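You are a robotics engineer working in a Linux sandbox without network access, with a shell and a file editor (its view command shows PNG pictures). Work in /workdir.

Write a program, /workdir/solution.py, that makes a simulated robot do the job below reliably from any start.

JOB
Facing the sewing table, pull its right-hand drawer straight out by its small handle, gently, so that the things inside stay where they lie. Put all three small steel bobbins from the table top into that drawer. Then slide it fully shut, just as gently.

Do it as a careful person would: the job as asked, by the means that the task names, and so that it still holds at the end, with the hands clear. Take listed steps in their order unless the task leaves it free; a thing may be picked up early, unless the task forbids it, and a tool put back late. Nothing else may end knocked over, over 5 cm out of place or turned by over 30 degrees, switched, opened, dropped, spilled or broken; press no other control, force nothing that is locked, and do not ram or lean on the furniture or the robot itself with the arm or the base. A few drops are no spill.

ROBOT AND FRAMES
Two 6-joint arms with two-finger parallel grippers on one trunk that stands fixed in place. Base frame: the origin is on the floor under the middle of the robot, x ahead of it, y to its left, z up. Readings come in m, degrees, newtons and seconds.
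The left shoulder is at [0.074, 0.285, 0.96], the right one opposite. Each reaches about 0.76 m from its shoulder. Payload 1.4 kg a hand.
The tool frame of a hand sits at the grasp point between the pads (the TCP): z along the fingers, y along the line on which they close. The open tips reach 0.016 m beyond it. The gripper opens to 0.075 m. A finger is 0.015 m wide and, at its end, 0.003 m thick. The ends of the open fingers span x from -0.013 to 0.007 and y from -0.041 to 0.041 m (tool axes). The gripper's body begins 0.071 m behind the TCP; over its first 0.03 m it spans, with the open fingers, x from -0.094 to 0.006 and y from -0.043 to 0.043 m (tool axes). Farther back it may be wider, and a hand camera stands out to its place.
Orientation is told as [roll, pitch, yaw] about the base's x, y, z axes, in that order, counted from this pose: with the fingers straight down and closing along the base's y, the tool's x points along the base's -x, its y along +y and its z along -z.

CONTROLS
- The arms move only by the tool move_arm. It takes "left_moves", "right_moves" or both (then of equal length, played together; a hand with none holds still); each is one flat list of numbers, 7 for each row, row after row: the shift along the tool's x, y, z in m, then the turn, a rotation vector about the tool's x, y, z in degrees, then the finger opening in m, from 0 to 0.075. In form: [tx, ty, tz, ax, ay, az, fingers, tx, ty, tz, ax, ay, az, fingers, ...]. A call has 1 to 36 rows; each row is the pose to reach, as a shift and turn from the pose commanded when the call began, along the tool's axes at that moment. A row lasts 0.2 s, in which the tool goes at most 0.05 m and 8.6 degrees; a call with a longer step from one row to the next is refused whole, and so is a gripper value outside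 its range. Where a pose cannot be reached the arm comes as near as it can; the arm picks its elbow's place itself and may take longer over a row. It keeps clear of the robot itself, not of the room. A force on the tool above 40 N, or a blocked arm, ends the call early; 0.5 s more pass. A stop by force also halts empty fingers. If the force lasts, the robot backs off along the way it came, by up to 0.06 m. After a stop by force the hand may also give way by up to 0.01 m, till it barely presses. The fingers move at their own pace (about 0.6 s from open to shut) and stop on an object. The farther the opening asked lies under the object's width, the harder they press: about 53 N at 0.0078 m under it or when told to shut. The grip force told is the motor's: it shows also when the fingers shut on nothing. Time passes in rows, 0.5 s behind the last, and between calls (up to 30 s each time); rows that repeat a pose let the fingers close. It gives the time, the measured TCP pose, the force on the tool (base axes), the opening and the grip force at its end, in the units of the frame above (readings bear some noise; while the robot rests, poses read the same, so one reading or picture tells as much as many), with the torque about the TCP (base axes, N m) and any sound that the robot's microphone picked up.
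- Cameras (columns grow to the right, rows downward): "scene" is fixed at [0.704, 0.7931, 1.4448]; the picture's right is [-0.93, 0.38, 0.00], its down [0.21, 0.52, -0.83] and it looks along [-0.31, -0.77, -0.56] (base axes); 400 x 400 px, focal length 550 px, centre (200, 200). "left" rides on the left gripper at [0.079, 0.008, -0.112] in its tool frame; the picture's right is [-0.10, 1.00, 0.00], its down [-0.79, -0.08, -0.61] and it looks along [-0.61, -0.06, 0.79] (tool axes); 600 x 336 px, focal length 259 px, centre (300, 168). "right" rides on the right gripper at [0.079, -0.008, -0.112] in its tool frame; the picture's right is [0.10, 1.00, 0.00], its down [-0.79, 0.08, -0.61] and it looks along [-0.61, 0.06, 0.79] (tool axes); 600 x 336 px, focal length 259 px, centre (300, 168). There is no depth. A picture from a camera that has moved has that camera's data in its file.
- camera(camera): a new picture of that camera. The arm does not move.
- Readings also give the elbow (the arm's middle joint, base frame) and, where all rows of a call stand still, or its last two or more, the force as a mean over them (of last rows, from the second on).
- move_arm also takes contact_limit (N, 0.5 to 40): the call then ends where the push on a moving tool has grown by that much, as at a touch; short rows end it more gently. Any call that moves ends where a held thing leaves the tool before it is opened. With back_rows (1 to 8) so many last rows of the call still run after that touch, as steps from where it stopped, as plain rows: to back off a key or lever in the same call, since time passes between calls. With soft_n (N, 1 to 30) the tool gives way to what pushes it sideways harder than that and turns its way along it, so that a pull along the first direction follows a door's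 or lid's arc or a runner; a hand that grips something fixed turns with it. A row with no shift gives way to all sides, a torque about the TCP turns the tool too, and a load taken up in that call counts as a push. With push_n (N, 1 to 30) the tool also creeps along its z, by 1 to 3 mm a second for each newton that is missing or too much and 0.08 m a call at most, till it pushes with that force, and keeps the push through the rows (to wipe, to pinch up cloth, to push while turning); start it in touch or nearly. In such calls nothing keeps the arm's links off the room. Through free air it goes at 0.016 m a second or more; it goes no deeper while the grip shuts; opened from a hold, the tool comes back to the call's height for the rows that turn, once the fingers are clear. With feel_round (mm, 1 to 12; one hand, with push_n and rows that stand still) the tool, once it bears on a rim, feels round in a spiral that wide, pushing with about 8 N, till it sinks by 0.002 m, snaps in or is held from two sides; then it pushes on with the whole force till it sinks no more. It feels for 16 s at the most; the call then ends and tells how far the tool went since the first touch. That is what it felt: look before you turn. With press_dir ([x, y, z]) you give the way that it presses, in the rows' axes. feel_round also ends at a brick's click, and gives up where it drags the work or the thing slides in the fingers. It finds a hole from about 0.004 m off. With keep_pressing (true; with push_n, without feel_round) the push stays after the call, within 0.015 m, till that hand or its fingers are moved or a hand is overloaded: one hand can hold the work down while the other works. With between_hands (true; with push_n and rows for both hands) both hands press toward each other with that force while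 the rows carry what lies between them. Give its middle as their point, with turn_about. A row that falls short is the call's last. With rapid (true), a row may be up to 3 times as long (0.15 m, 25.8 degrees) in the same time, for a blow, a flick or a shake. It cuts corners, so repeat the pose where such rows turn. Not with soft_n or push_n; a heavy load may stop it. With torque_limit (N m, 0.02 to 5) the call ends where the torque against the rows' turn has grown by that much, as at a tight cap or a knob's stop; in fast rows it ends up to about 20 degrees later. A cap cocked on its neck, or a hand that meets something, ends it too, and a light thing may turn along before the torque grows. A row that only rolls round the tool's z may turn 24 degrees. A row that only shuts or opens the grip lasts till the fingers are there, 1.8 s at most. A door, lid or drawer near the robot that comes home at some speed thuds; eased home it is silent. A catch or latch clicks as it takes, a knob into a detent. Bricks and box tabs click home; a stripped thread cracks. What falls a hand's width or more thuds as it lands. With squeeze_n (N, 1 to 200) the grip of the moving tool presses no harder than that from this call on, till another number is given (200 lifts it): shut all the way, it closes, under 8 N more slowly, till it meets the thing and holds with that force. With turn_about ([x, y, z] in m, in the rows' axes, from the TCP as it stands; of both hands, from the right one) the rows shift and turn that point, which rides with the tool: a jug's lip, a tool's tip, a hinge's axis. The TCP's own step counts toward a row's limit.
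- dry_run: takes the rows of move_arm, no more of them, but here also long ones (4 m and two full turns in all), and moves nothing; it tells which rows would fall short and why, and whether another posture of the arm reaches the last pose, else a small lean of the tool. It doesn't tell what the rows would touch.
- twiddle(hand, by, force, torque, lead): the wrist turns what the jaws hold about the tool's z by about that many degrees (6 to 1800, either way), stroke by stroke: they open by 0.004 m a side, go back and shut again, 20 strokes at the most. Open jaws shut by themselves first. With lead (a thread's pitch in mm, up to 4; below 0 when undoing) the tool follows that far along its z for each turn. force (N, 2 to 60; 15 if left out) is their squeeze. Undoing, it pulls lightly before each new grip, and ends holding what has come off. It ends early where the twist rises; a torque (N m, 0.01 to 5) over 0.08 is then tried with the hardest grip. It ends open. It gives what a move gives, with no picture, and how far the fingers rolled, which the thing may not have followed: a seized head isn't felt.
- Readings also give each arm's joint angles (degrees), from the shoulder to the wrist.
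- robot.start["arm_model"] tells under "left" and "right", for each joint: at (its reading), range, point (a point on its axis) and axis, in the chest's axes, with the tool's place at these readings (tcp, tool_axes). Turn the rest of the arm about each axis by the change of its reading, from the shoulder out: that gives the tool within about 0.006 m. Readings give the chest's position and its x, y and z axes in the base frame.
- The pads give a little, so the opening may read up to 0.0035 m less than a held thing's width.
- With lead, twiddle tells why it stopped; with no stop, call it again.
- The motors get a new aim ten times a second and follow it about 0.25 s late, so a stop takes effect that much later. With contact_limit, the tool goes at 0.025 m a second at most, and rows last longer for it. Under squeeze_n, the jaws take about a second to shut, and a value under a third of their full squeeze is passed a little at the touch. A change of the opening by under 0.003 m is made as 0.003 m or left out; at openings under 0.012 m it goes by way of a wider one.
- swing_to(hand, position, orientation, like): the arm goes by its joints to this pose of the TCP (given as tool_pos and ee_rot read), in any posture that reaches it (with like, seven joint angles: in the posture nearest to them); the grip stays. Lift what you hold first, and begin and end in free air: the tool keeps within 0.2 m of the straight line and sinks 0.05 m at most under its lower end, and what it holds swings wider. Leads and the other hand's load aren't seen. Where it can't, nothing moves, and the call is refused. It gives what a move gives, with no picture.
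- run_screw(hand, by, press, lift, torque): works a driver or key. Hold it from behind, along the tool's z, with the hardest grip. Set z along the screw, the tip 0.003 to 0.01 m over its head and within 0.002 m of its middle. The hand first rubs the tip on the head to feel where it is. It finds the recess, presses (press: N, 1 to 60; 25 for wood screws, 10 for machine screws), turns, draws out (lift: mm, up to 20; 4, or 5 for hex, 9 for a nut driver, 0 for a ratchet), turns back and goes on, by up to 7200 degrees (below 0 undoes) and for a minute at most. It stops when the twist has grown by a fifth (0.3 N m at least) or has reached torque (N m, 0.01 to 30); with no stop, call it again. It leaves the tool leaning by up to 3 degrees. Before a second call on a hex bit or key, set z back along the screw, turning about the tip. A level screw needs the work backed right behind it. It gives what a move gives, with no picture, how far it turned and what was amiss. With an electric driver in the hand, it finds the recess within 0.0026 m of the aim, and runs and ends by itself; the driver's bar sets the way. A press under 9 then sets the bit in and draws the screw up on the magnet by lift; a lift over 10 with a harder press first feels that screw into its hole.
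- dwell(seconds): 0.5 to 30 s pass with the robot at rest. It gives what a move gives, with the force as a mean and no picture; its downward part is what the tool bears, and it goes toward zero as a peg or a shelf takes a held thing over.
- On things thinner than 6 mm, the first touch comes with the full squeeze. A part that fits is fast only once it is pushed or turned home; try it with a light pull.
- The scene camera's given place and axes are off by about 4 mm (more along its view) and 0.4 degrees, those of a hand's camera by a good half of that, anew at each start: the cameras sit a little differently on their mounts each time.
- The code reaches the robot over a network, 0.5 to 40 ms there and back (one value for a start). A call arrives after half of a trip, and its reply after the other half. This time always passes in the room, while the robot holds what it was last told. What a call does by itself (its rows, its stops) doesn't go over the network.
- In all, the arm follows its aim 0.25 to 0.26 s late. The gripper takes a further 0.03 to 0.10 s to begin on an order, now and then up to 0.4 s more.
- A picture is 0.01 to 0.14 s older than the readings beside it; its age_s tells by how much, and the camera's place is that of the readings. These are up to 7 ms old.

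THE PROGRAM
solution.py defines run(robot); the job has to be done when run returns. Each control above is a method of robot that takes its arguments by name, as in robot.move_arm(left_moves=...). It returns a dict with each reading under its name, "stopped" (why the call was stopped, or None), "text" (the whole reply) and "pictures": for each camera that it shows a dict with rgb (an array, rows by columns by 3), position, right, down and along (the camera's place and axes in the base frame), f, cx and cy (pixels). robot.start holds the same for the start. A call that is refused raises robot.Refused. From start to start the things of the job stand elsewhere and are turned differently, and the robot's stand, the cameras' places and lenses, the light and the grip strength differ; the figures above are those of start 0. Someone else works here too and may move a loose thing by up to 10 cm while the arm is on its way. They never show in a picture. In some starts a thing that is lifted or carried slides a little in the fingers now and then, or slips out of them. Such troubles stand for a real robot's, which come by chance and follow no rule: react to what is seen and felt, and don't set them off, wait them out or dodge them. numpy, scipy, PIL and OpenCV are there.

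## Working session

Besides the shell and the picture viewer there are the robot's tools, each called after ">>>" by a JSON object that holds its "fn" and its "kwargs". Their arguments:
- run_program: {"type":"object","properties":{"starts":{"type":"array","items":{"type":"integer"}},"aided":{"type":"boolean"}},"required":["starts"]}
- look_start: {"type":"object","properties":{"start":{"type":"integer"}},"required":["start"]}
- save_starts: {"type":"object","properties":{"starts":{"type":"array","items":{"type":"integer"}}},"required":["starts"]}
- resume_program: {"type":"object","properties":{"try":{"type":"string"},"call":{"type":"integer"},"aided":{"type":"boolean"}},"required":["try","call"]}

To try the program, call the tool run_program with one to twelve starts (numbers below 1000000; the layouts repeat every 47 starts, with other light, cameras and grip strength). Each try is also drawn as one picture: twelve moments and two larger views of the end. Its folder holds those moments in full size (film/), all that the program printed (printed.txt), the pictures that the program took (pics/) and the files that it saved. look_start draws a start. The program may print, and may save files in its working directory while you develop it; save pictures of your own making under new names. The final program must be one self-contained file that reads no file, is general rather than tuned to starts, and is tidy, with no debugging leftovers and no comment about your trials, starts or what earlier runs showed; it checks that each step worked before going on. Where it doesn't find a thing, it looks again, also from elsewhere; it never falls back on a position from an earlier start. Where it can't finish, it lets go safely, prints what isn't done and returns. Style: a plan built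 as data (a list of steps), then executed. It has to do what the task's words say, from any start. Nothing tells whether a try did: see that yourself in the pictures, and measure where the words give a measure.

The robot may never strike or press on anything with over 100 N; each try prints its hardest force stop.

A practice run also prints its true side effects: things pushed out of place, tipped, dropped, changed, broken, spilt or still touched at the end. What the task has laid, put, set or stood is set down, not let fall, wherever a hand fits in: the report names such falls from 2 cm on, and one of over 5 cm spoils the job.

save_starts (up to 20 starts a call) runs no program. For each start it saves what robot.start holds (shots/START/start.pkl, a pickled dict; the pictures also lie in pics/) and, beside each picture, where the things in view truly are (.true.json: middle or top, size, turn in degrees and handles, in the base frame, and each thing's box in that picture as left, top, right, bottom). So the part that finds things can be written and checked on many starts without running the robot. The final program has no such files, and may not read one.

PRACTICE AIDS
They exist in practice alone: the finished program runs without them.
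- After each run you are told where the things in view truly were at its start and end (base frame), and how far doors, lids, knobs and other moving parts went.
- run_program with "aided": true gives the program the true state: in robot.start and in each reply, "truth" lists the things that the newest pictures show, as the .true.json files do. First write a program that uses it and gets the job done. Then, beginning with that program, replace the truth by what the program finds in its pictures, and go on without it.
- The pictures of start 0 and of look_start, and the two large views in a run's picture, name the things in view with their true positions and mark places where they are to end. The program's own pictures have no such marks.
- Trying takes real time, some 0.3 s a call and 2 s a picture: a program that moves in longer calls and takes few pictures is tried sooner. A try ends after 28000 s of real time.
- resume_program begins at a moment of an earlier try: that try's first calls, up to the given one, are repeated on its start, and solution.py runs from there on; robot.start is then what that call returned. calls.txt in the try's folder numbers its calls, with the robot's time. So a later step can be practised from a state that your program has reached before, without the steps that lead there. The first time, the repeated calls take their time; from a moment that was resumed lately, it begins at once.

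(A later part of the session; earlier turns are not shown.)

```bash
cd /workdir && ls -la . dev runs && cat dev/p1.py
```

```text
.:
total 32
drwxr-xr-x  7 agent agent 4096 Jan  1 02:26 .
drwxr-xr-x 22 root  root  4096 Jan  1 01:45 ..
drwxr-xr-x  3 agent agent 4096 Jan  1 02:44 dev
drwxr-xr-x  2 agent agent 4096 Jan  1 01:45 pics
drwxr-xr-x  7 agent agent 4096 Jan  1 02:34 runs
drwxr-xr-x 49 agent agent 4096 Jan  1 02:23 shots
-rw-r--r--  1 agent agent 1856 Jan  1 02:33 solution.py
drwxr-xr-x  3 agent agent 4096 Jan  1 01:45 start0

dev:
total 11144
drwxr-xr-x 3 agent agent    4096 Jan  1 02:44 .
drwxr-xr-x 7 agent agent    4096 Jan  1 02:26 ..
drwxr-xr-x 2 agent agent    4096 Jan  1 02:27 __pycache__
-rw-r--r-- 1 agent agent  939739 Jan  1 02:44 a.jpg
-rw-r--r-- 1 agent agent 1552938 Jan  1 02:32 b.png
-rw-r--r-- 1 agent agent    3825 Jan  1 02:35 ba.py
-rw-r--r-- 1 agent agent    1236 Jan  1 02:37 ba2.py
-rw-r--r-- 1 agent agent 1716460 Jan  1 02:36 ba_2.pkl
-rw-r--r-- 1 agent agent 1716659 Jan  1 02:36 ba_3.pkl
-rw-r--r-- 1 agent agent 1716464 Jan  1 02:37 ba_8.pkl
-rw-r--r-- 1 agent agent    1326 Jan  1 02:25 camerr.py
-rw-r--r-- 1 agent agent     648 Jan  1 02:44 chroma.py
-rw-r--r-- 1 agent agent    5351 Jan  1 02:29 edges.py
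-rw-r--r-- 1 agent agent     796 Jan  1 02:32 fing.py
-rw-r--r-- 1 agent agent    1111 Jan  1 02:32 fing2.py
-rw-r--r-- 1 agent agent     882 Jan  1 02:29 fit1.py
-rw-r--r-- 1 agent agent    3574 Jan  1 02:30 fit2.py
-rw-r--r-- 1 agent agent    1712 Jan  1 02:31 fit3.py
-rw-r--r-- 1 agent agent     424 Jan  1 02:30 geo.json
-rw-r--r-- 1 agent agent  716193 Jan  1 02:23 hands.jpg
-rw-r--r-- 1 agent agent    2314 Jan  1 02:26 kin.py
-rw-r--r-- 1 agent agent  265758 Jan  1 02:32 med_left.png
-rw-r--r-- 1 agent agent  254785 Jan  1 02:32 med_right.png
-rw-r--r-- 1 agent agent     666 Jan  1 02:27 mont.py
-rw-r--r-- 1 agent agent    2262 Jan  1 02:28 mosaic.py
-rw-r--r-- 1 agent agent   14400 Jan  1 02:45 p1.py
-rw-r--r-- 1 agent agent    8937 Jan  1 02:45 p2.py
-rw-r--r-- 1 agent agent    8394 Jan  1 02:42 places.pkl
-rw-r--r-- 1 agent agent     430 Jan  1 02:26 rec.py
-rw-r--r-- 1 agent agent  600586 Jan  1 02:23 scene0.jpg
-rw-r--r-- 1 agent agent  617159 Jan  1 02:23 scene1.jpg
-rw-r--r-- 1 agent agent  612483 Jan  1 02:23 scene2.jpg
-rw-r--r-- 1 agent agent  530249 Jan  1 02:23 scene3.jpg
-rw-r--r-- 1 agent agent     476 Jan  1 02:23 sheet.py
-rw-r--r-- 1 agent agent     698 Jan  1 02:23 sheet2.py
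-rw-r--r-- 1 agent agent     857 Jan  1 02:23 summ.py
-rw-r--r-- 1 agent agent     992 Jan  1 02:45 t_est.py
-rw-r--r-- 1 agent agent     599 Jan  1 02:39 t_scene.py
-rw-r--r-- 1 agent agent     797 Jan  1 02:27 zoom.py

runs:
total 28
drwxr-xr-x 7 agent agent 4096 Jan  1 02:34 .
drwxr-xr-x 7 agent agent 4096 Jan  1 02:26 ..
drwxr-xr-x 3 agent agent 4096 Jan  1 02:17 002_start1
drwxr-xr-x 4 agent agent 4096 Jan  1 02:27 005_start0
drwxr-xr-x 4 agent agent 4096 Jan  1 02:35 006_start2
drwxr-xr-x 4 agent agent 4096 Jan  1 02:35 006_start3
drwxr-xr-x 4 agent agent 4096 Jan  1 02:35 006_start8
"""Open the sewing table's right-hand drawer, put the three bobbins in, and shut it.

The table is found by its edges.  Every hand picture then refines one estimate that holds the
table's place, the drawer's opening, the bobbins' places and the errors of the arms and cameras.

Things are placed in the table's frame: its origin is on the floor under the middle of the shut
drawer's handle, u runs into the table, v to the left of someone facing it, z up.
"""
import copy

import cv2
import numpy as np
from scipy import ndimage
from scipy.spatial.transform import Rotation

# ---------------------------------------------------------------- sizes of the things (m)

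TOP_Z = 0.75
HANDLE = np.array([0.0, 0.0, 0.67])
TOP = np.array([[0.014, -0.335, 0.72], [0.594, 0.865, TOP_Z]])
FRONT = np.array([[0.034, -0.262, 0.622], [0.052, 0.262, 0.717]])
LEFT_FRONT = FRONT + [0, 0.53, 0]
LEG = np.array([[0.034, -0.315, 0.45], [0.084, -0.265, 0.72]])
FRAME = np.array([[0.055, -0.305, 0.63], [0.574, 0.835, 0.72]])
MACHINE = np.array([[0.25, -0.095, TOP_Z], [0.6, 0.865, 1.12]])
BENCH = np.array([[0.0, -1.7, 0.72], [0.6, -0.415, 0.85]])
BOBBIN_RADIUS, BOBBIN_HEIGHT = 0.011, 0.014

U, V, Z = np.eye(3)
WIDE = 0.075


class GiveUp(Exception):
    """A step could not be done."""


# ---------------------------------------------------------------- geometry

def unit(v):
    return v / np.maximum(np.linalg.norm(v, axis=-1, keepdims=True), 1e-12)


def spin(axis, angle):
    """Rotation matrices about the coordinate axis 0, 1 or 2."""
    c, s = np.cos(angle), np.sin(angle)
    m = np.zeros(np.shape(angle) + (3, 3))
    a, b = (axis + 1) % 3, (axis + 2) % 3
    m[..., axis, axis] = 1
    m[..., a, a], m[..., a, b], m[..., b, a], m[..., b, b] = c, -s, s, c
    return m


FINGERS_DOWN = np.diag([-1.0, 1.0, -1.0])


def aim(heading, dip, roll=0.0):
    """Tool axes for fingers that point to a heading and dip below the level (degrees)."""
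    heading, dip, roll = (np.radians(np.asarray(a, float)) for a in (heading, dip, roll))
    return spin(2, heading) @ spin(1, dip - np.pi / 2) @ FINGERS_DOWN @ spin(2, roll)


def grid(*axes):
    return [a.ravel() for a in np.meshgrid(*axes, indexing="ij")]


def box_distance(points, box):
    """Signed distance of points from an upright box."""
    d = np.abs(points - box.mean(0)) - (box[1] - box[0]) / 2
    return np.linalg.norm(np.maximum(d, 0), axis=-1) + np.minimum(d.max(-1), 0)


def in_sight(points, eye, boxes):
    """Which points no box hides from the eye."""
    ray = points - eye
    ray = np.where(np.abs(ray) < 1e-9, 1e-9, ray)
    free = np.ones(len(points), bool)
    for low, high in boxes:
        a, b = (low + 3e-4 - eye) / ray, (high - 3e-4 - eye) / ray
        enter, leave = np.minimum(a, b).max(1), np.maximum(a, b).min(1)
        free &= ~((enter < leave) & (leave > 0) & (enter < 1))
    return free


def along_line(a, b, step):
    """Points on a segment, with its direction at each."""
    a, b = np.asarray(a, float), np.asarray(b, float)
    count = max(2, int(np.linalg.norm(b - a) / step))
    share = (np.arange(count)[:, None] + 0.5) / count
    return np.hstack([a + share * (b - a), np.tile(unit(b - a), (count, 1))])


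def box_edges(box, step):
    lines = []
    for axis in range(3):
        for i, j in ((0, 0), (0, 1), (1, 0), (1, 1)):
            a = box[0].copy()
            a[(axis + 1) % 3], a[(axis + 2) % 3] = box[i, (axis + 1) % 3], box[j, (axis + 2) % 3]
            b = a.copy()
            b[axis] = box[1, axis]
            lines.append(along_line(a, b, step))
    return np.vstack(lines)


# ---------------------------------------------------------------- the arms

class Chain:
    """Kinematics of one arm.  Angles are in radians, from the posture with the upper arm upright
    and the fingers down; all functions take whole arrays of postures or poses."""

    UPPER, FOREARM, WRIST = 0.264, np.array([0.245, 0.0, 0.06]), 0.074
    HAND = np.array([0.044, 0.0, 0.1663])
    JOINTS = [0, 1, 3, 4, 5, 6]
    ZERO = np.array([0, 0, 90, 90, 90, 0])
    KINK = np.arctan2(FOREARM[2], FOREARM[0])

    def __init__(self, start, side):
        model, chest = start["arm_model"][side], np.array(start["chest position"])
        self.base = chest + [*model["point"][0][:2], model["point"][1][2]]
        self.sign = np.array([-1, 1, 1, 1, 1, 1] if side == "left" else [1, 1, 1, 1, -1, -1])
        self.limits = np.sort([self.angles(r) for r in np.transpose(model["range"])], axis=0)

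    def angles(self, reading):
        return np.radians(self.sign * (np.asarray(reading)[self.JOINTS] - self.ZERO))

    def links(self, q):
        """Elbow, forearm end, wrist centre, wrist axes, TCP and tool axes."""
        q = np.moveaxis(q, -1, 0)
        axes = spin(2, q[0])
        shoulder = self.base + 0.02 * axes[..., 0]
        axes = axes @ spin(1, q[1])
        elbow = shoulder + self.UPPER * axes[..., 2]
        axes = axes @ spin(1, q[2])
        end = elbow + axes @ self.FOREARM
        axes = axes @ spin(1, q[3])
        wrist = end - self.WRIST * axes[..., 2]
        tool = axes @ spin(0, q[4]) @ spin(2, q[5]) @ FINGERS_DOWN
        return elbow, end, wrist, axes, wrist + tool @ self.HAND, tool

    def pose(self, q):
        return self.links(q)[-2:]

    def solve(self, position, tool):
        """Angles for a pose, and how much reach is left over (m)."""
        wrist = position - tool @ self.HAND - self.base
        turn = np.arctan2(wrist[..., 1], wrist[..., 0])
        m = spin(2, -turn) @ tool @ FINGERS_DOWN
        pitch = np.arctan2(m[..., 0, 2], m[..., 2, 2])
        out = np.hypot(wrist[..., 0], wrist[..., 1]) - 0.02 + self.WRIST * np.sin(pitch)
        up = wrist[..., 2] + self.WRIST * np.cos(pitch)
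        a, b, span = self.UPPER, np.linalg.norm(self.FOREARM), np.hypot(out, up)
        bend = np.arccos(np.clip((span ** 2 - a * a - b * b) / (2 * a * b), -1, 1))
        lean = np.arctan2(out, up) - np.arctan2(b * np.sin(bend), a + b * np.cos(bend))
        elbow = bend - np.pi / 2 + self.KINK
        q = [turn, lean, elbow, pitch - lean - elbow,
             -np.arcsin(np.clip(m[..., 1, 2], -1, 1)), np.arctan2(m[..., 1, 0], m[..., 1, 1])]
        return np.stack(np.broadcast_arrays(*q), -1), a + b - span

    def room(self, q):
        """Degrees left to the nearest joint stop."""
        return np.degrees(np.minimum(q - self.limits[0], self.limits[1] - q).min(-1))


# The outline of a finger: z, the x of its slanted edge and its thickness (tool frame).
FINGER = np.array([[0.0135, -0.006, 0.003], [0.008, -0.011, 0.004], [-0.012, -0.027, 0.008],
                   [-0.034, -0.040, 0.017], [-0.050, -0.052, 0.023], [-0.071, -0.094, 0.024]])
FINGER_BACK = 0.007


def finger_outline(opening):
    """Points on the fingers' outline as the hand camera sees it, with the outline's direction."""
    lines = []
    for side in (-1, 1):
        outer = [(FINGER_BACK, side * (opening / 2 + thick), z) for z, _, thick in FINGER[1:5]]
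        inner = [(x, side * opening / 2, z) for z, x, _ in FINGER[1:4]]
        for line in (outer, inner):
            lines += [along_line(a, b, 0.003) for a, b in zip(line, line[1:])]
    return np.vstack(lines)


# ---------------------------------------------------------------- pictures

class Picture:
    """A picture with its edge maps.  A hand's picture also keeps the arm's readings."""

    TURNS = 12

    def __init__(self, data, side=None, angles=None, opening=None):
        self.side, self.angles, self.opening = side, angles, opening
        self.rgb = np.asarray(data["rgb"], np.float32)
        self.size = np.array(self.rgb.shape[1::-1])
        self.focal, self.centre = data["f"], np.array([data["cx"], data["cy"]]) - 0.5
        self.eye = np.array(data["position"], float)
        self.axes = Rotation.from_matrix(np.transpose([data["right"], data["down"], data["along"]])).as_matrix()
        red, _, blue = np.moveaxis(np.log(cv2.GaussianBlur(self.rgb, (0, 0), 0.6) + 4), -1, 0)
        self.warmth = red - blue
        smooth = cv2.GaussianBlur(np.log(self.rgb + 20), (0, 0), 0.8)
        self.gx, self.gy = (cv2.Sobel(smooth, cv2.CV_32F, *order) / 8 for order in ((1, 0), (0, 1)))
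        self.hidden = np.zeros(self.rgb.shape[:2], bool)
        self.maps = {}

    def project(self, points, eye, axes):
        d = (points - eye) @ axes
        return self.centre + self.focal * d[..., :2] / np.maximum(d[..., 2:], 1e-3)

    def cells(self, pixels):
        """Row and column of pixels, and whether the room is in view there."""
        inside = ((pixels > 2) & (pixels < self.size - 3)).all(-1)
        at = np.clip(pixels + 0.5, 0, self.size - 1).astype(int)
        return at[..., 1], at[..., 0], inside & ~self.hidden[at[..., 1], at[..., 0]]

    @staticmethod
    def sample(image, pixels):
        x, y = np.moveaxis(pixels.astype(np.float32), -1, 0)
        return cv2.remap(image, x, y, cv2.INTER_LINEAR, borderMode=cv2.BORDER_REPLICATE)

    def edge_score(self, pixels, normals, blur):
        """How much more like an edge across the normal each pixel is than its surroundings."""
        if blur not in self.maps:
            layers = []
            for turn in np.arange(self.TURNS) * np.pi / self.TURNS:
                c, s = np.float32(np.cos(turn)), np.float32(np.sin(turn))
                across = np.linalg.norm(c * self.gx + s * self.gy, axis=2)
                along = np.linalg.norm(c * self.gy - s * self.gx, axis=2)
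                edge = np.clip((across - 1.5 * along - 0.01) / 0.05, 0, 1)
                edge = cv2.GaussianBlur(edge, (0, 0), blur) - cv2.GaussianBlur(edge, (0, 0), 8 + blur)
                layers.append(edge * (1 + blur) / 2)
            self.maps[blur] = np.array(layers)
        turn = np.round(np.arctan2(normals[..., 1], normals[..., 0]) / np.pi * self.TURNS).astype(int)
        row, column, seen = self.cells(pixels)
        return self.maps[blur][turn % self.TURNS, row, column] * seen

    def woodiness(self):
        """0 to 1: the table's wood is the warmest colour in view."""
        if "wood" not in self.maps:
            warmth = cv2.GaussianBlur(self.warmth, (0, 0), 1.5)
            low, high = np.percentile(warmth[~self.hidden & (warmth > 0.6 * np.percentile(warmth, 90))], [40, 85])
            self.maps["wood"] = np.clip((warmth - low) / (high - low), 0, 1)
        return self.maps["wood"]

    def warmer(self, pixels, normals, blur):
        """-1 to 1: whether the colour gets warmer along the normal."""
        if ("step", blur) not in self.maps:
            warmth = cv2.GaussianBlur(self.warmth, (0, 0), blur)
            self.maps["step", blur] = np.dstack(np.gradient(warmth)[::-1]) * 2.5 * blur
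        row, column, seen = self.cells(pixels)
        return np.tanh((self.maps["step", blur][row, column] * normals).sum(-1) / 0.3) * seen

    def nearest_edge(self, pixels, normals, reach):
        """Offset along the normal to the best edge within reach, and that edge's strength."""
        steps = np.arange(-reach, reach + 0.1, 0.5)
        line = pixels[:, None] + steps[:, None] * normals[:, None]
        strength = np.linalg.norm(self.sample(self.gx, line) * normals[:, None, :1]
                                  + self.sample(self.gy, line) * normals[:, None, 1:], axis=2)
        best = (strength * np.exp(-0.5 * (steps / reach) ** 2)).argmax(1).clip(1, len(steps) - 2)
        a, b, c = (strength[np.arange(len(best)), best + k] for k in (-1, 0, 1))
        shift = np.clip(0.5 * (a - c) / np.minimum(a - 2 * b + c, -1e-9), -1, 1)
        return steps[best] + 0.5 * shift, b * (b >= np.maximum(a, c) - 0.003)


def normals_of(pixels, ahead):
    tangent = unit(ahead - pixels)
    return np.stack([-tangent[..., 1], tangent[..., 0]], -1)


def table_edges(eye, opened, step):
    """The table's edges that an eye can see: point, direction, whether it moves with the drawer,
    and on which side the table lies where the edge is part of its outline (else 0)."""
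    front = FRONT - opened * U
    fixed = np.vstack([box_edges(box, step) for box in (TOP, LEFT_FRONT, LEG)])
    fixed = fixed[(fixed[:, 1] < 0.6) & (fixed[:, 2] > LEG[0, 2])]
    edges = np.vstack([fixed, box_edges(front, step)])
    moves = np.arange(len(edges)) >= len(fixed)
    body = np.array([front[0] + [0.018, 0.015, 0.008], [FRAME[0, 0], 0.247, 0.70]])
    wood = [TOP, LEFT_FRONT, LEG, FRAME, front, body]
    seen = in_sight(edges[:, :3], eye, wood + [MACHINE, BENCH])
    edges, moves = edges[seen], moves[seen]
    ray = unit(edges[:, :3] - eye)
    aside = 0.012 * unit(np.cross(ray, edges[:, 3:]))
    side = sum(way * ~in_sight(eye + 3 * (ray + way * aside), eye, wood) for way in (-1, 1))
    return np.column_stack([edges, side]), moves


def find_table(views):
    """The place (x, y, turn) at which the table's shape covers the warmest colour in the views,
    each a picture with its camera's place and axes in the base frame."""
    inside = np.vstack([np.transpose(grid([0.04, 0.1, 0.16, 0.22], [-0.315, -0.25, -0.17, -0.09], [TOP_Z])),
                        np.transpose(grid([0.03], np.arange(-0.3, 0.35, 0.05), [0.70, TOP_Z])),
                        np.transpose(grid([0.38, 0.44, 0.5], [-0.31, -0.24], [TOP_Z]))])
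    outside = np.vstack([np.transpose(grid(np.arange(0.0, 0.5, 0.04), [-0.365, -0.40], [TOP_Z])),
                         np.transpose(grid([-0.02, -0.06], np.arange(-0.24, 0.35, 0.05), [0.6]))])
    places = np.transpose(grid(np.arange(0.3, 0.9, 0.015), np.arange(-0.5, 0.5, 0.015),
                               np.radians(np.arange(-75, 76, 2.5))))
    ahead = places[:, 0] * np.cos(places[:, 2]) + places[:, 1] * np.sin(places[:, 2])
    places = places[(ahead > 0.3) & (np.hypot(places[:, 0], places[:, 1]) < 0.9)]

    def cover(part, points):
        points = points @ spin(2, -part[:, 2]) + (part * [1, 1, 0])[:, None]
        total = 0
        for picture, eye, axes in views:
            row, column, seen = picture.cells(picture.project(points, eye, axes))
            total += (seen * (picture.woodiness()[row, column] - 0.4)).mean(1)
        return total

    scores = np.concatenate([cover(part, inside) - cover(part, outside) for part in np.array_split(places, 30)])
    best = []
    for place in places[np.argsort(-scores)[:2000]]:
        if all(np.abs((place - other) / [0.035, 0.035, 0.1]).max() > 1 for other in best):
            best.append(place)
    return best[:5]
```

```bash
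cd /workdir && cat dev/p2.py && cat dev/t_est.py && cat solution.py && cat dev/rec.py dev/kin.py dev/mosaic.py
```

```text
# ---------------------------------------------------------------- the estimate

class Estimate:
    """An extended Kalman filter over the table's place, the drawer's opening, one bobbin's place
    and, for each arm, its steady joint errors, its joints' play and its camera's mounting."""

    BIAS = np.radians([1.5, 1.5, 2.2, 2.5, 2.2, 2.8])
    PLAY = np.radians([0.25, 0.25, 0.25, 0.35, 0.35, 0.45])
    MOUNT = [0.002, 0.002, 0.003, 0.004, 0.004, 0.004]

    def __init__(self, start, chains):
        self.chains, self.mounts, self.last = chains, {}, {}
        spread = {"table": [1, 1, 1], "drawer": [0.002], "bobbin": [1, 1]}
        for side in chains:
            spread.update({(side, "bias"): self.BIAS, (side, "play"): self.PLAY, (side, "mount"): self.MOUNT})
        ends = np.cumsum([len(s) for s in spread.values()])
        self.at = {name: np.arange(end - len(s), end) for (name, s), end in zip(spread.items(), ends)}
        self.mean = np.zeros(ends[-1])
        self.cov = np.diag(np.concatenate(list(spread.values())) ** 2)
        self.random = np.random.default_rng(0)
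        for side, chain in chains.items():
            q = self.last[side] = chain.angles(start[side + "_joint angles"])
            tcp, tool = np.array(start[side + "_tool_pos"]), chain.pose(q)[1]
            picture = Picture(start["pictures"][side])
            self.mounts[side] = (picture.eye - tcp) @ tool, tool.T @ picture.axes
            # The joint errors turn the hand far more than they shift its tips.
            shift = np.zeros((3, len(self.mean)))
            shift[:, self.at[side, "bias"]] = (chain.pose(q + 1e-4 * np.eye(6))[0] - chain.pose(q)[0]).T / 1e-4
            self.cov = np.linalg.inv(np.linalg.inv(self.cov) + shift.T @ shift / 0.007 ** 2)

    def __getitem__(self, name):
        return self.mean[self.at[name]]

    def reset(self, name, value, spread):
        at = self.at[name]
        self.mean[at], self.cov[at], self.cov[:, at] = value, 0, 0
        self.cov[at, at] = np.square(spread)

    def arm_moved(self, side, q):
        """The play in the joints is forgotten as they turn."""
        keep = 0.9 * np.exp(-np.linalg.norm(q - self.last[side]) / 0.4)
        at, self.last[side] = self.at[side, "play"], q
        self.mean[at] *= keep
        self.cov[at] *= keep
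        self.cov[:, at] *= keep
        self.cov[at, at] += (1 - keep ** 2) * self.PLAY ** 2

    def joint_error(self, side, x=None):
        x = self.mean if x is None else x
        return x[self.at[side, "bias"]] + x[self.at[side, "play"]]

    def table(self, x=None):
        """The table frame's origin and axes in the base frame."""
        place = (self.mean if x is None else x)[self.at["table"]]
        return place * [1, 1, 0], spin(2, place[2])

    def tool(self, side, q, x=None):
        """The true TCP and tool axes in the table frame at these motor angles."""
        origin, axes = self.table(x)
        tcp, tool = self.chains[side].pose(q + self.joint_error(side, x))
        return (tcp - origin) @ axes, axes.T @ tool

    def mount(self, side, x=None):
        """The camera's place and axes in the tool frame."""
        error = (self.mean if x is None else x)[self.at[side, "mount"]]
        place, axes = self.mounts[side]
        return place + error[:3], Rotation.from_rotvec(error[3:]).as_matrix() @ axes

    def camera(self, picture, x=None):
        tcp, tool = self.tool(picture.side, picture.angles, x)
        place, axes = self.mount(picture.side, x)
        return tcp + tool @ place, tool @ axes

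    def slopes(self, predict, x):
        """Pixels for the state x, and how they change with it."""
        pixels = predict(x)
        return pixels, np.stack([(predict(x + step) - pixels) / 1e-6 for step in 1e-6 * np.eye(len(x))], -1)

    def fit_edges(self, picture, predict, edges, noise):
        """Lays a model's edges on the picture.  predict(x, points) gives the pixels of the edge
        points.  Returns the new mean and covariance and, for each point, whether it lies on an edge."""
        points, ahead = edges[:, :3], edges[:, :3] + 0.002 * edges[:, 3:6]
        pixels, slopes = self.slopes(lambda x: predict(x, points), self.mean)
        normals = normals_of(pixels, predict(self.mean, ahead))
        inward = normals * edges[:, 6:]

        root = np.linalg.cholesky(self.cov + 1e-14 * np.eye(len(self.mean)))
        moves = slopes @ root
        _, size, ways = np.linalg.svd(np.einsum("nk,nkj->nj", normals, moves), full_matrices=False)
        size, ways = size[:7] / np.sqrt(len(points)), ways[:7]
        moves = moves @ ways.T
        crowd = np.zeros((1, len(size)))
        for blur, step in ((4, np.inf), (4, 6), (3, 4), (2, 2.5), (2, 1.5), (1, 1), (1, 0.5)):
            count = 2500 if step > 3 else 800
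            parents = crowd[self.random.integers(len(crowd), size=count)]
            steps = self.random.normal(size=parents.shape) * np.minimum(1.2 if step > 6 else 0.6, step / size)
            crowd = np.vstack([crowd, parents + steps])
            tried = pixels + np.einsum("nkj,cj->cnk", moves, crowd)
            score = picture.edge_score(tried, normals, blur) + 0.5 * picture.warmer(tried, inward, blur)
            score = score.mean(1) - 0.003 * (crowd ** 2).sum(1)
            crowd = crowd[np.argsort(-score)[:max(8, int(12 * min(step, 5)))]]
        x = self.mean + root @ ways.T @ crowd[0]

        for reach in (4, 3, 2.5, 2):
            pixels, slopes = self.slopes(lambda x: predict(x, points), x)
            offset, strength = picture.nearest_edge(pixels, normals, reach)
            weight = picture.cells(pixels)[2] * np.clip(strength / 0.04 - 0.3, 0, 1) / noise ** 2
            rows = np.einsum("nk,nkj->nj", normals, slopes) @ root
            prior, change = np.linalg.solve(root, x - self.mean), np.zeros(len(x))
            for _ in range(5):
                trust = weight / (1 + ((offset - rows @ change) / (0.35 * reach)) ** 2)
                information = rows.T @ (rows * trust[:, None]) + np.eye(len(x))
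                change = np.linalg.solve(information, rows.T @ (trust * offset) - prior)
            x = x + root @ change
        found = (np.abs(offset - rows @ change) < 1.0) & (strength > 0.02) & (weight > 0)
        found &= picture.warmer(pixels, inward, 1) >= 0.2 * np.abs(edges[:, 6])
        return x, root @ np.linalg.solve(information, root.T), found

    def hide_hand(self, picture):
        """Marks the part of a picture that the hand itself covers."""
        mask = np.zeros(picture.hidden.shape, np.uint8)
        half = picture.opening / 2
        parts = [[(x, y, z) for x in (-0.06, 0.016) for y in (-0.06, 0.06) for z in (-0.068, -0.1)]]
        for side in (-1, 1):
            for pair in zip(FINGER, FINGER[1:]):
                parts.append([(x, side * y, z) for z, edge, thick in pair
                              for x, y in ((edge, half), (FINGER_BACK, half), (FINGER_BACK, half + thick))])
        for part in parts:
            pixels = picture.project(np.array(part), *self.mount(picture.side))
            cv2.fillConvexPoly(mask, cv2.convexHull(np.round(pixels).astype(np.int32)), 1)
        picture.hidden = cv2.dilate(mask, np.ones((9, 9), np.uint8)) > 0

    def see_fingers(self, picture):
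        """Learns from the fingers' outline how the camera sits on the hand."""
        def predict(x, points):
            return picture.project(points, *self.mount(picture.side, x))

        bare = copy.copy(picture)
        bare.hidden = np.zeros_like(picture.hidden)
        mean, cov, found = self.fit_edges(bare, predict, np.pad(finger_outline(picture.opening), ((0, 0), (0, 1))), 2.5)
        if found.mean() > 0.6:
            self.mean, self.cov = mean, cov
        return found.mean()

    def see_table(self, picture):
        """Learns from the table's edges.  Returns the number of edge points found and missed."""
        self.arm_moved(picture.side, picture.angles)
        self.hide_hand(picture)
        eye, axes = self.camera(picture)
        opened = self["drawer"][0]
        edges, moves = table_edges(eye, opened, 0.004)
        pixels = picture.project(edges[:, :3], eye, axes)
        length = np.linalg.norm(picture.project(edges[:, :3] + 0.004 * edges[:, 3:6], eye, axes) - pixels, axis=1)
        keep = picture.cells(pixels)[2] & ((edges[:, :3] - eye) @ axes[:, 2] > 0.03)
        keep &= np.diff(np.cumsum(length * keep) // 5, prepend=0) > 0
        if keep.sum() < 25:
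            return 0, 0

        def predict(x, points):
            slid = (x[self.at["drawer"]] - opened) * moves[keep, None] * U
            return picture.project(points - slid, *self.camera(picture, x))

        mean, cov, found = self.fit_edges(picture, predict, edges[keep], 2.0)
        found = found[edges[keep, 6] != 0]
        if found.sum() > max(10, 0.45 * len(found)):
            self.mean, self.cov = mean, cov
        return int(found.sum()), int((~found).sum())

import sys,time,pickle; sys.path.insert(0,'dev')
exec(open('dev/p1.py').read()+open('dev/p2.py').read())
from mosaic import truth
np.set_printoptions(precision=0,suppress=True,linewidth=150)
for s in range(47):
    d=pickle.load(open(f'shots/{s}/start.pkl','rb')); t=time.time(); H=truth(s)
    ch={k:Chain(d,k) for k in ('left','right')}; e0=Estimate(d,ch)
    pics=[Picture(d['pictures'][k],k,ch[k].angles(d[k+'_joint angles']),0.075) for k in ch]
    for p in pics: e0.see_fingers(p); e0.hide_hand(p)
    PL=find_table([(p,p.eye,p.axes) for p in pics+[Picture(d['pictures']['scene'])]])
    res=[]
    for pl in PL[:3]:
        e=copy.deepcopy(e0); e.reset('table',pl,[0.02,0.02,0.04]); r=[e.see_table(p) for p in pics]
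        err=(e['table']-[H[0],H[1],-np.pi/4])*[1000,1000,57.3]
        res.append(f'{r[0]}{r[1]}'.replace(' ','')+(f'{err}'.replace('.','') if np.abs(err).max()<30 else 'X'))
    print(s,(PL[0]-[H[0],H[1],-np.pi/4])*[1000,1000,57.3],' '.join(res))
print(time.time()-t)
import sys,os,time; sys.path.insert(0,'/workdir/dev')
import numpy as np
from kin import *
from rec import Rec
def run(robot):
    r=Rec(robot)
    H=[np.array(t['handles'][0]) for t in robot.start['truth'] if t['name'].startswith('sewing table right')][0]; H[2]=0
    U=np.array([1,-1,0])/2**.5; V=np.array([1,1,0])/2**.5
    rng=np.random.default_rng(int(H[0]*1000+robot.start['left_tool_pos'][1]*10000))
    try:
        r.swing_to(hand='left',position=[0.3,0.32,1.0],orientation=[0,0,0])
        r.swing_to(hand='right',position=[0.36,-0.25,1.05],orientation=[0,-10,0])
        for side in ['right','left']:
            arm=Arm(robot.start,side); n=0
            for k in range(2000):
                if side=='right':
                    if n<9: p=H+rng.uniform(-0.05,0.15)*U+rng.uniform(-0.28,-0.1)*V+[0,0,rng.uniform(0.85,0.95)]; R=aim(rng.uniform(-30,25),rng.uniform(55,90),rng.uniform(-15,15))
                    else: p=H+rng.uniform(-0.22,-0.12)*U+rng.uniform(-0.2,0.0)*V+[0,0,rng.uniform(0.72,0.88)]; R=aim(rng.uniform(-40,10),rng.uniform(30,65),rng.choice([-70,0,70])+rng.uniform(-15,15))
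                else: p=H+rng.uniform(-0.25,-0.1)*U+rng.uniform(-0.1,0.1)*V+[0,0,rng.uniform(0.70,0.88)]; R=aim(rng.uniform(-60,-20),rng.uniform(25,65),rng.choice([-70,0,70])+rng.uniform(-15,15))
                q,e=arm.ik(p,R)
                if e>1e-3 or q[2]<30: continue
                try: out=r.swing_to(hand=side,position=list(map(float,p)),orientation=list(map(float,R2rpy(R))))
                except robot.Refused as e: print('refused',e); continue
                if out['stopped']: print(out['stopped'])
                r.camera(camera=side); n+=1
                if n>=(16 if side=='right' else 9): break
            if side=='right': r.swing_to(hand='right',position=[0.33,-0.28,1.05],orientation=[0,-10,0])
    finally:
        r.save()
import pickle,os
class Rec:
    """wraps the robot, keeps every call and reply"""
    def __init__(s,robot):
        s.r=robot; s.start=robot.start; s.Refused=robot.Refused; s.log=[('start',{},robot.start)]
    def __getattr__(s,n):
        f=getattr(s.r,n)
        def g(**k):
            out=f(**k); s.log.append((n,k,out)); return out
        return g
    def save(s,name='log.pkl'):
        pickle.dump(s.log,open(name,'wb'))
import numpy as np
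from scipy.spatial.transform import Rotation as Rot
R0=np.diag([-1.,1.,-1.])
def unit(v): v=np.asarray(v,float); return v/np.linalg.norm(v,axis=-1,keepdims=True)
def rpy2R(r): return Rot.from_euler('xyz',r,degrees=True).as_matrix()@R0
def R2rpy(R): return Rot.from_matrix(R@R0).as_euler('xyz',degrees=True)
def aim(az,dip,roll=0):
    """tool axes: fingers point to azimuth az, dip below the horizontal, rolled about z"""
    return Rot.from_euler('z',az,degrees=True).as_matrix()@Rot.from_euler('y',dip-90,degrees=True).as_matrix()@R0@Rot.from_euler('z',roll,degrees=True).as_matrix()
class Arm:
    def __init__(s,start,side):
        m=start['arm_model'][side]; c=np.array(start['chest position'])
        idx=[0,1,3,4,5,6]; s.idx=idx
        s.at=np.array(m['at'])[idx]; s.rng=np.array(m['range'])[idx]
        s.pt=np.array(m['point'])[idx]+c; s.ax=unit(np.array(m['axis'])[idx])
        s.tcp=np.array(m['tcp'])+c; s.R=np.array(m['tool_axes']).T
        u,_,vt=np.linalg.svd(s.R); s.R=u@vt
    def fk(s,q,full=False):
        R=np.eye(3); t=np.zeros(3); pts=[];axs=[]
        for i in range(6):
            pts.append(R@s.pt[i]+t); axs.append(R@s.ax[i])
            Ri=Rot.from_rotvec(s.ax[i]*np.radians(q[i]-s.at[i])).as_matrix()
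            t=t+R@(s.pt[i]-Ri@s.pt[i]); R=R@Ri
        if full: return R@s.tcp+t,R@s.R,np.array(pts),np.array(axs)
        return R@s.tcp+t,R@s.R
    def ik(s,p,R,q0=None):
        q=np.array(s.at if q0 is None else q0,float)
        for it in range(100):
            p1,R1,pts,axs=s.fk(q,True)
            e=np.r_[p-p1,0.2*Rot.from_matrix(R@R1.T).as_rotvec()]
            if np.linalg.norm(e)<1e-5: break
            J=np.vstack([np.cross(axs,p1-pts).T,0.2*axs.T])
            dq=np.degrees(J.T@np.linalg.solve(J@J.T+1e-4*np.eye(6),e))
            q=np.clip(q+dq*min(1,15/np.abs(dq).max()),s.rng[:,0],s.rng[:,1])
        return q,np.linalg.norm(e)
if __name__=='__main__':
    import pickle
    np.set_printoptions(precision=4,suppress=True)
    for st in [0,1,9]:
        d=pickle.load(open(f'/workdir/shots/{st}/start.pkl','rb'))
        for side in ['left','right']:
            a=Arm(d,side); p,R,pts,axs=a.fk([0,0,90,90,90,0],True)
            print(side,p,R2rpy(R)); print(np.c_[pts,axs])
            print(np.abs(a.R-rpy2R(d[side+'_ee_rot'])).max())
import json,pickle,numpy as np,cv2
from scipy.spatial.transform import Rotation as Rot
U=np.array([1,-1,0])/2**.5; V=np.array([1,1,0])/2**.5
def proj(p,X,R=None):
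    R=np.array([p['right'],p['down'],p['along']]) if R is None else R
    d=(np.array(X)-p['position'])@R.T
    return np.stack([p['cx']+p['f']*d[...,0]/d[...,2],p['cy']+p['f']*d[...,1]/d[...,2]],-1)
def truth(s):
    for c in ['scene','left','right']:
        for t in json.load(open(f'/workdir/shots/{s}/pics/000_{c}.true.json'))['things']:
            if t['name']=='sewing table right drawer':
                h=np.array(t['handles'][0]); return h
if __name__=='__main__':
    outs=[]
    for plane in ['top','bench','front']:
        st=[]
        for s in range(47):
            d=pickle.load(open(f'shots/{s}/start.pkl','rb')); p=d['pictures']['scene']; H=truth(s); H[2]=0
            e=[np.array([(t['box'][0]+t['box'][2])/2,(t['box'][1]+t['box'][3])/2])-proj(p,t['centre']) for t in json.load(open(f'shots/{s}/pics/000_scene.true.json'))['things'] if t['name']=='bobbin' and 'box' in t]
            if not e: continue
            e=np.mean(e,0)
            vv,uu=np.meshgrid(np.arange(0.6,-1.0,-0.001),np.arange(0.7,-0.1,-0.001))
            if plane!='front': X=H+uu[...,None]*U+vv[...,None]*V+[0,0,0.75 if plane=='top' else 0.85]
            else:
                if (p['position']-H)@U>-0.3: continue
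                vv,zz=np.meshgrid(np.arange(0.6,-1.0,-0.001),np.arange(0.9,0.5,-0.001))
                X=H+0.03*U+vv[...,None]*V+zz[...,None]*[0,0,1]
            q=(proj(p,X)+e-0.5).astype(np.float32)
            im=cv2.remap(p['rgb'].astype(np.float32),q[...,0],q[...,1],cv2.INTER_CUBIC,borderValue=(np.nan,)*3)
            st.append(im.astype(np.float16))
        m=np.nan_to_num(np.nanmedian(np.array(st),0)).clip(0,255).astype(np.uint8)[:,:,::-1].copy()
        for x in range(0,1600,100): cv2.line(m,(x,0),(x,10),(0,255,0)); cv2.putText(m,f'{0.6-x/1000:.1f}',(x-10,24),0,0.45,(0,255,0))
        for y in range(0,m.shape[0],100): cv2.line(m,(0,y),(10,y),(0,255,0)); cv2.putText(m,f'{(0.7 if plane!="front" else 0.9)-y/1000:.1f}',(12,y+4),0,0.45,(0,255,0))
        outs.append(m)
    a=outs[0].copy(); a[:,1020:]=outs[1][:,1020:]
    cv2.imwrite('dev/a.jpg',np.vstack([a,outs[2]]))
```

```bash
cd /workdir && ls runs/006_start2/pics | head -60; python3 dev/mont.py dev/a.jpg 3 0.9 runs/006_start2/pics/*_right.png runs/006_start2/pics/*_left.png 2>&1 | tail -1; cat dev/mont.py
```

```text
000_left.json
000_left.png
000_right.json
000_right.png
000_scene.json
000_scene.png
004_right.json
004_right.png
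006_right.json
006_right.png
008_right.json
008_right.png
011_right.json
011_right.png
013_right.json
013_right.png
015_right.json
015_right.png
017_right.json
017_right.png
019_right.json
019_right.png
021_right.json
021_right.png
024_right.json
024_right.png
026_right.json
026_right.png
028_right.json
028_right.png
030_right.json
030_right.png
032_right.json
032_right.png
035_right.json
035_right.png
037_right.json
037_right.png
040_left.json
040_left.png
043_left.json
043_left.png
045_left.json
045_left.png
047_left.json
047_left.png
049_left.json
049_left.png
051_left.json
051_left.png
054_left.json
054_left.png
056_left.json
056_left.png
058_left.json
058_left.png
import sys,glob,cv2,numpy as np
# mont.py out cols scale files...
out,cols,sc=sys.argv[1],int(sys.argv[2]),float(sys.argv[3]); fs=sys.argv[4:]
ims=[]
for f in fs:
    im=cv2.imread(f); im=cv2.resize(im,None,fx=sc,fy=sc,interpolation=cv2.INTER_CUBIC if sc>1 else cv2.INTER_AREA)
    cv2.putText(im,'/'.join(f.split('/')[-3::2])[-34:],(3,14),0,0.45,(0,255,255),1); ims.append(im)
h=max(i.shape[0] for i in ims); w=max(i.shape[1] for i in ims)
ims=[np.pad(i,((0,h-i.shape[0]),(0,w-i.shape[1]),(0,0))) for i in ims]
while len(ims)%cols: ims.append(np.zeros((h,w,3),np.uint8))
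cv2.imwrite(out,np.vstack([np.hstack(ims[i:i+cols]) for i in range(0,len(ims),cols)]),[1,92])
```

View /workdir/start0/pics/000_scene.png

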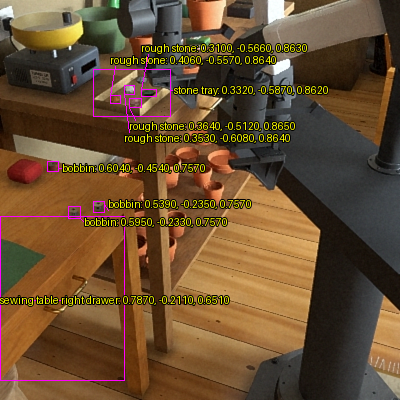

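View /workdir/dev/a.jpg

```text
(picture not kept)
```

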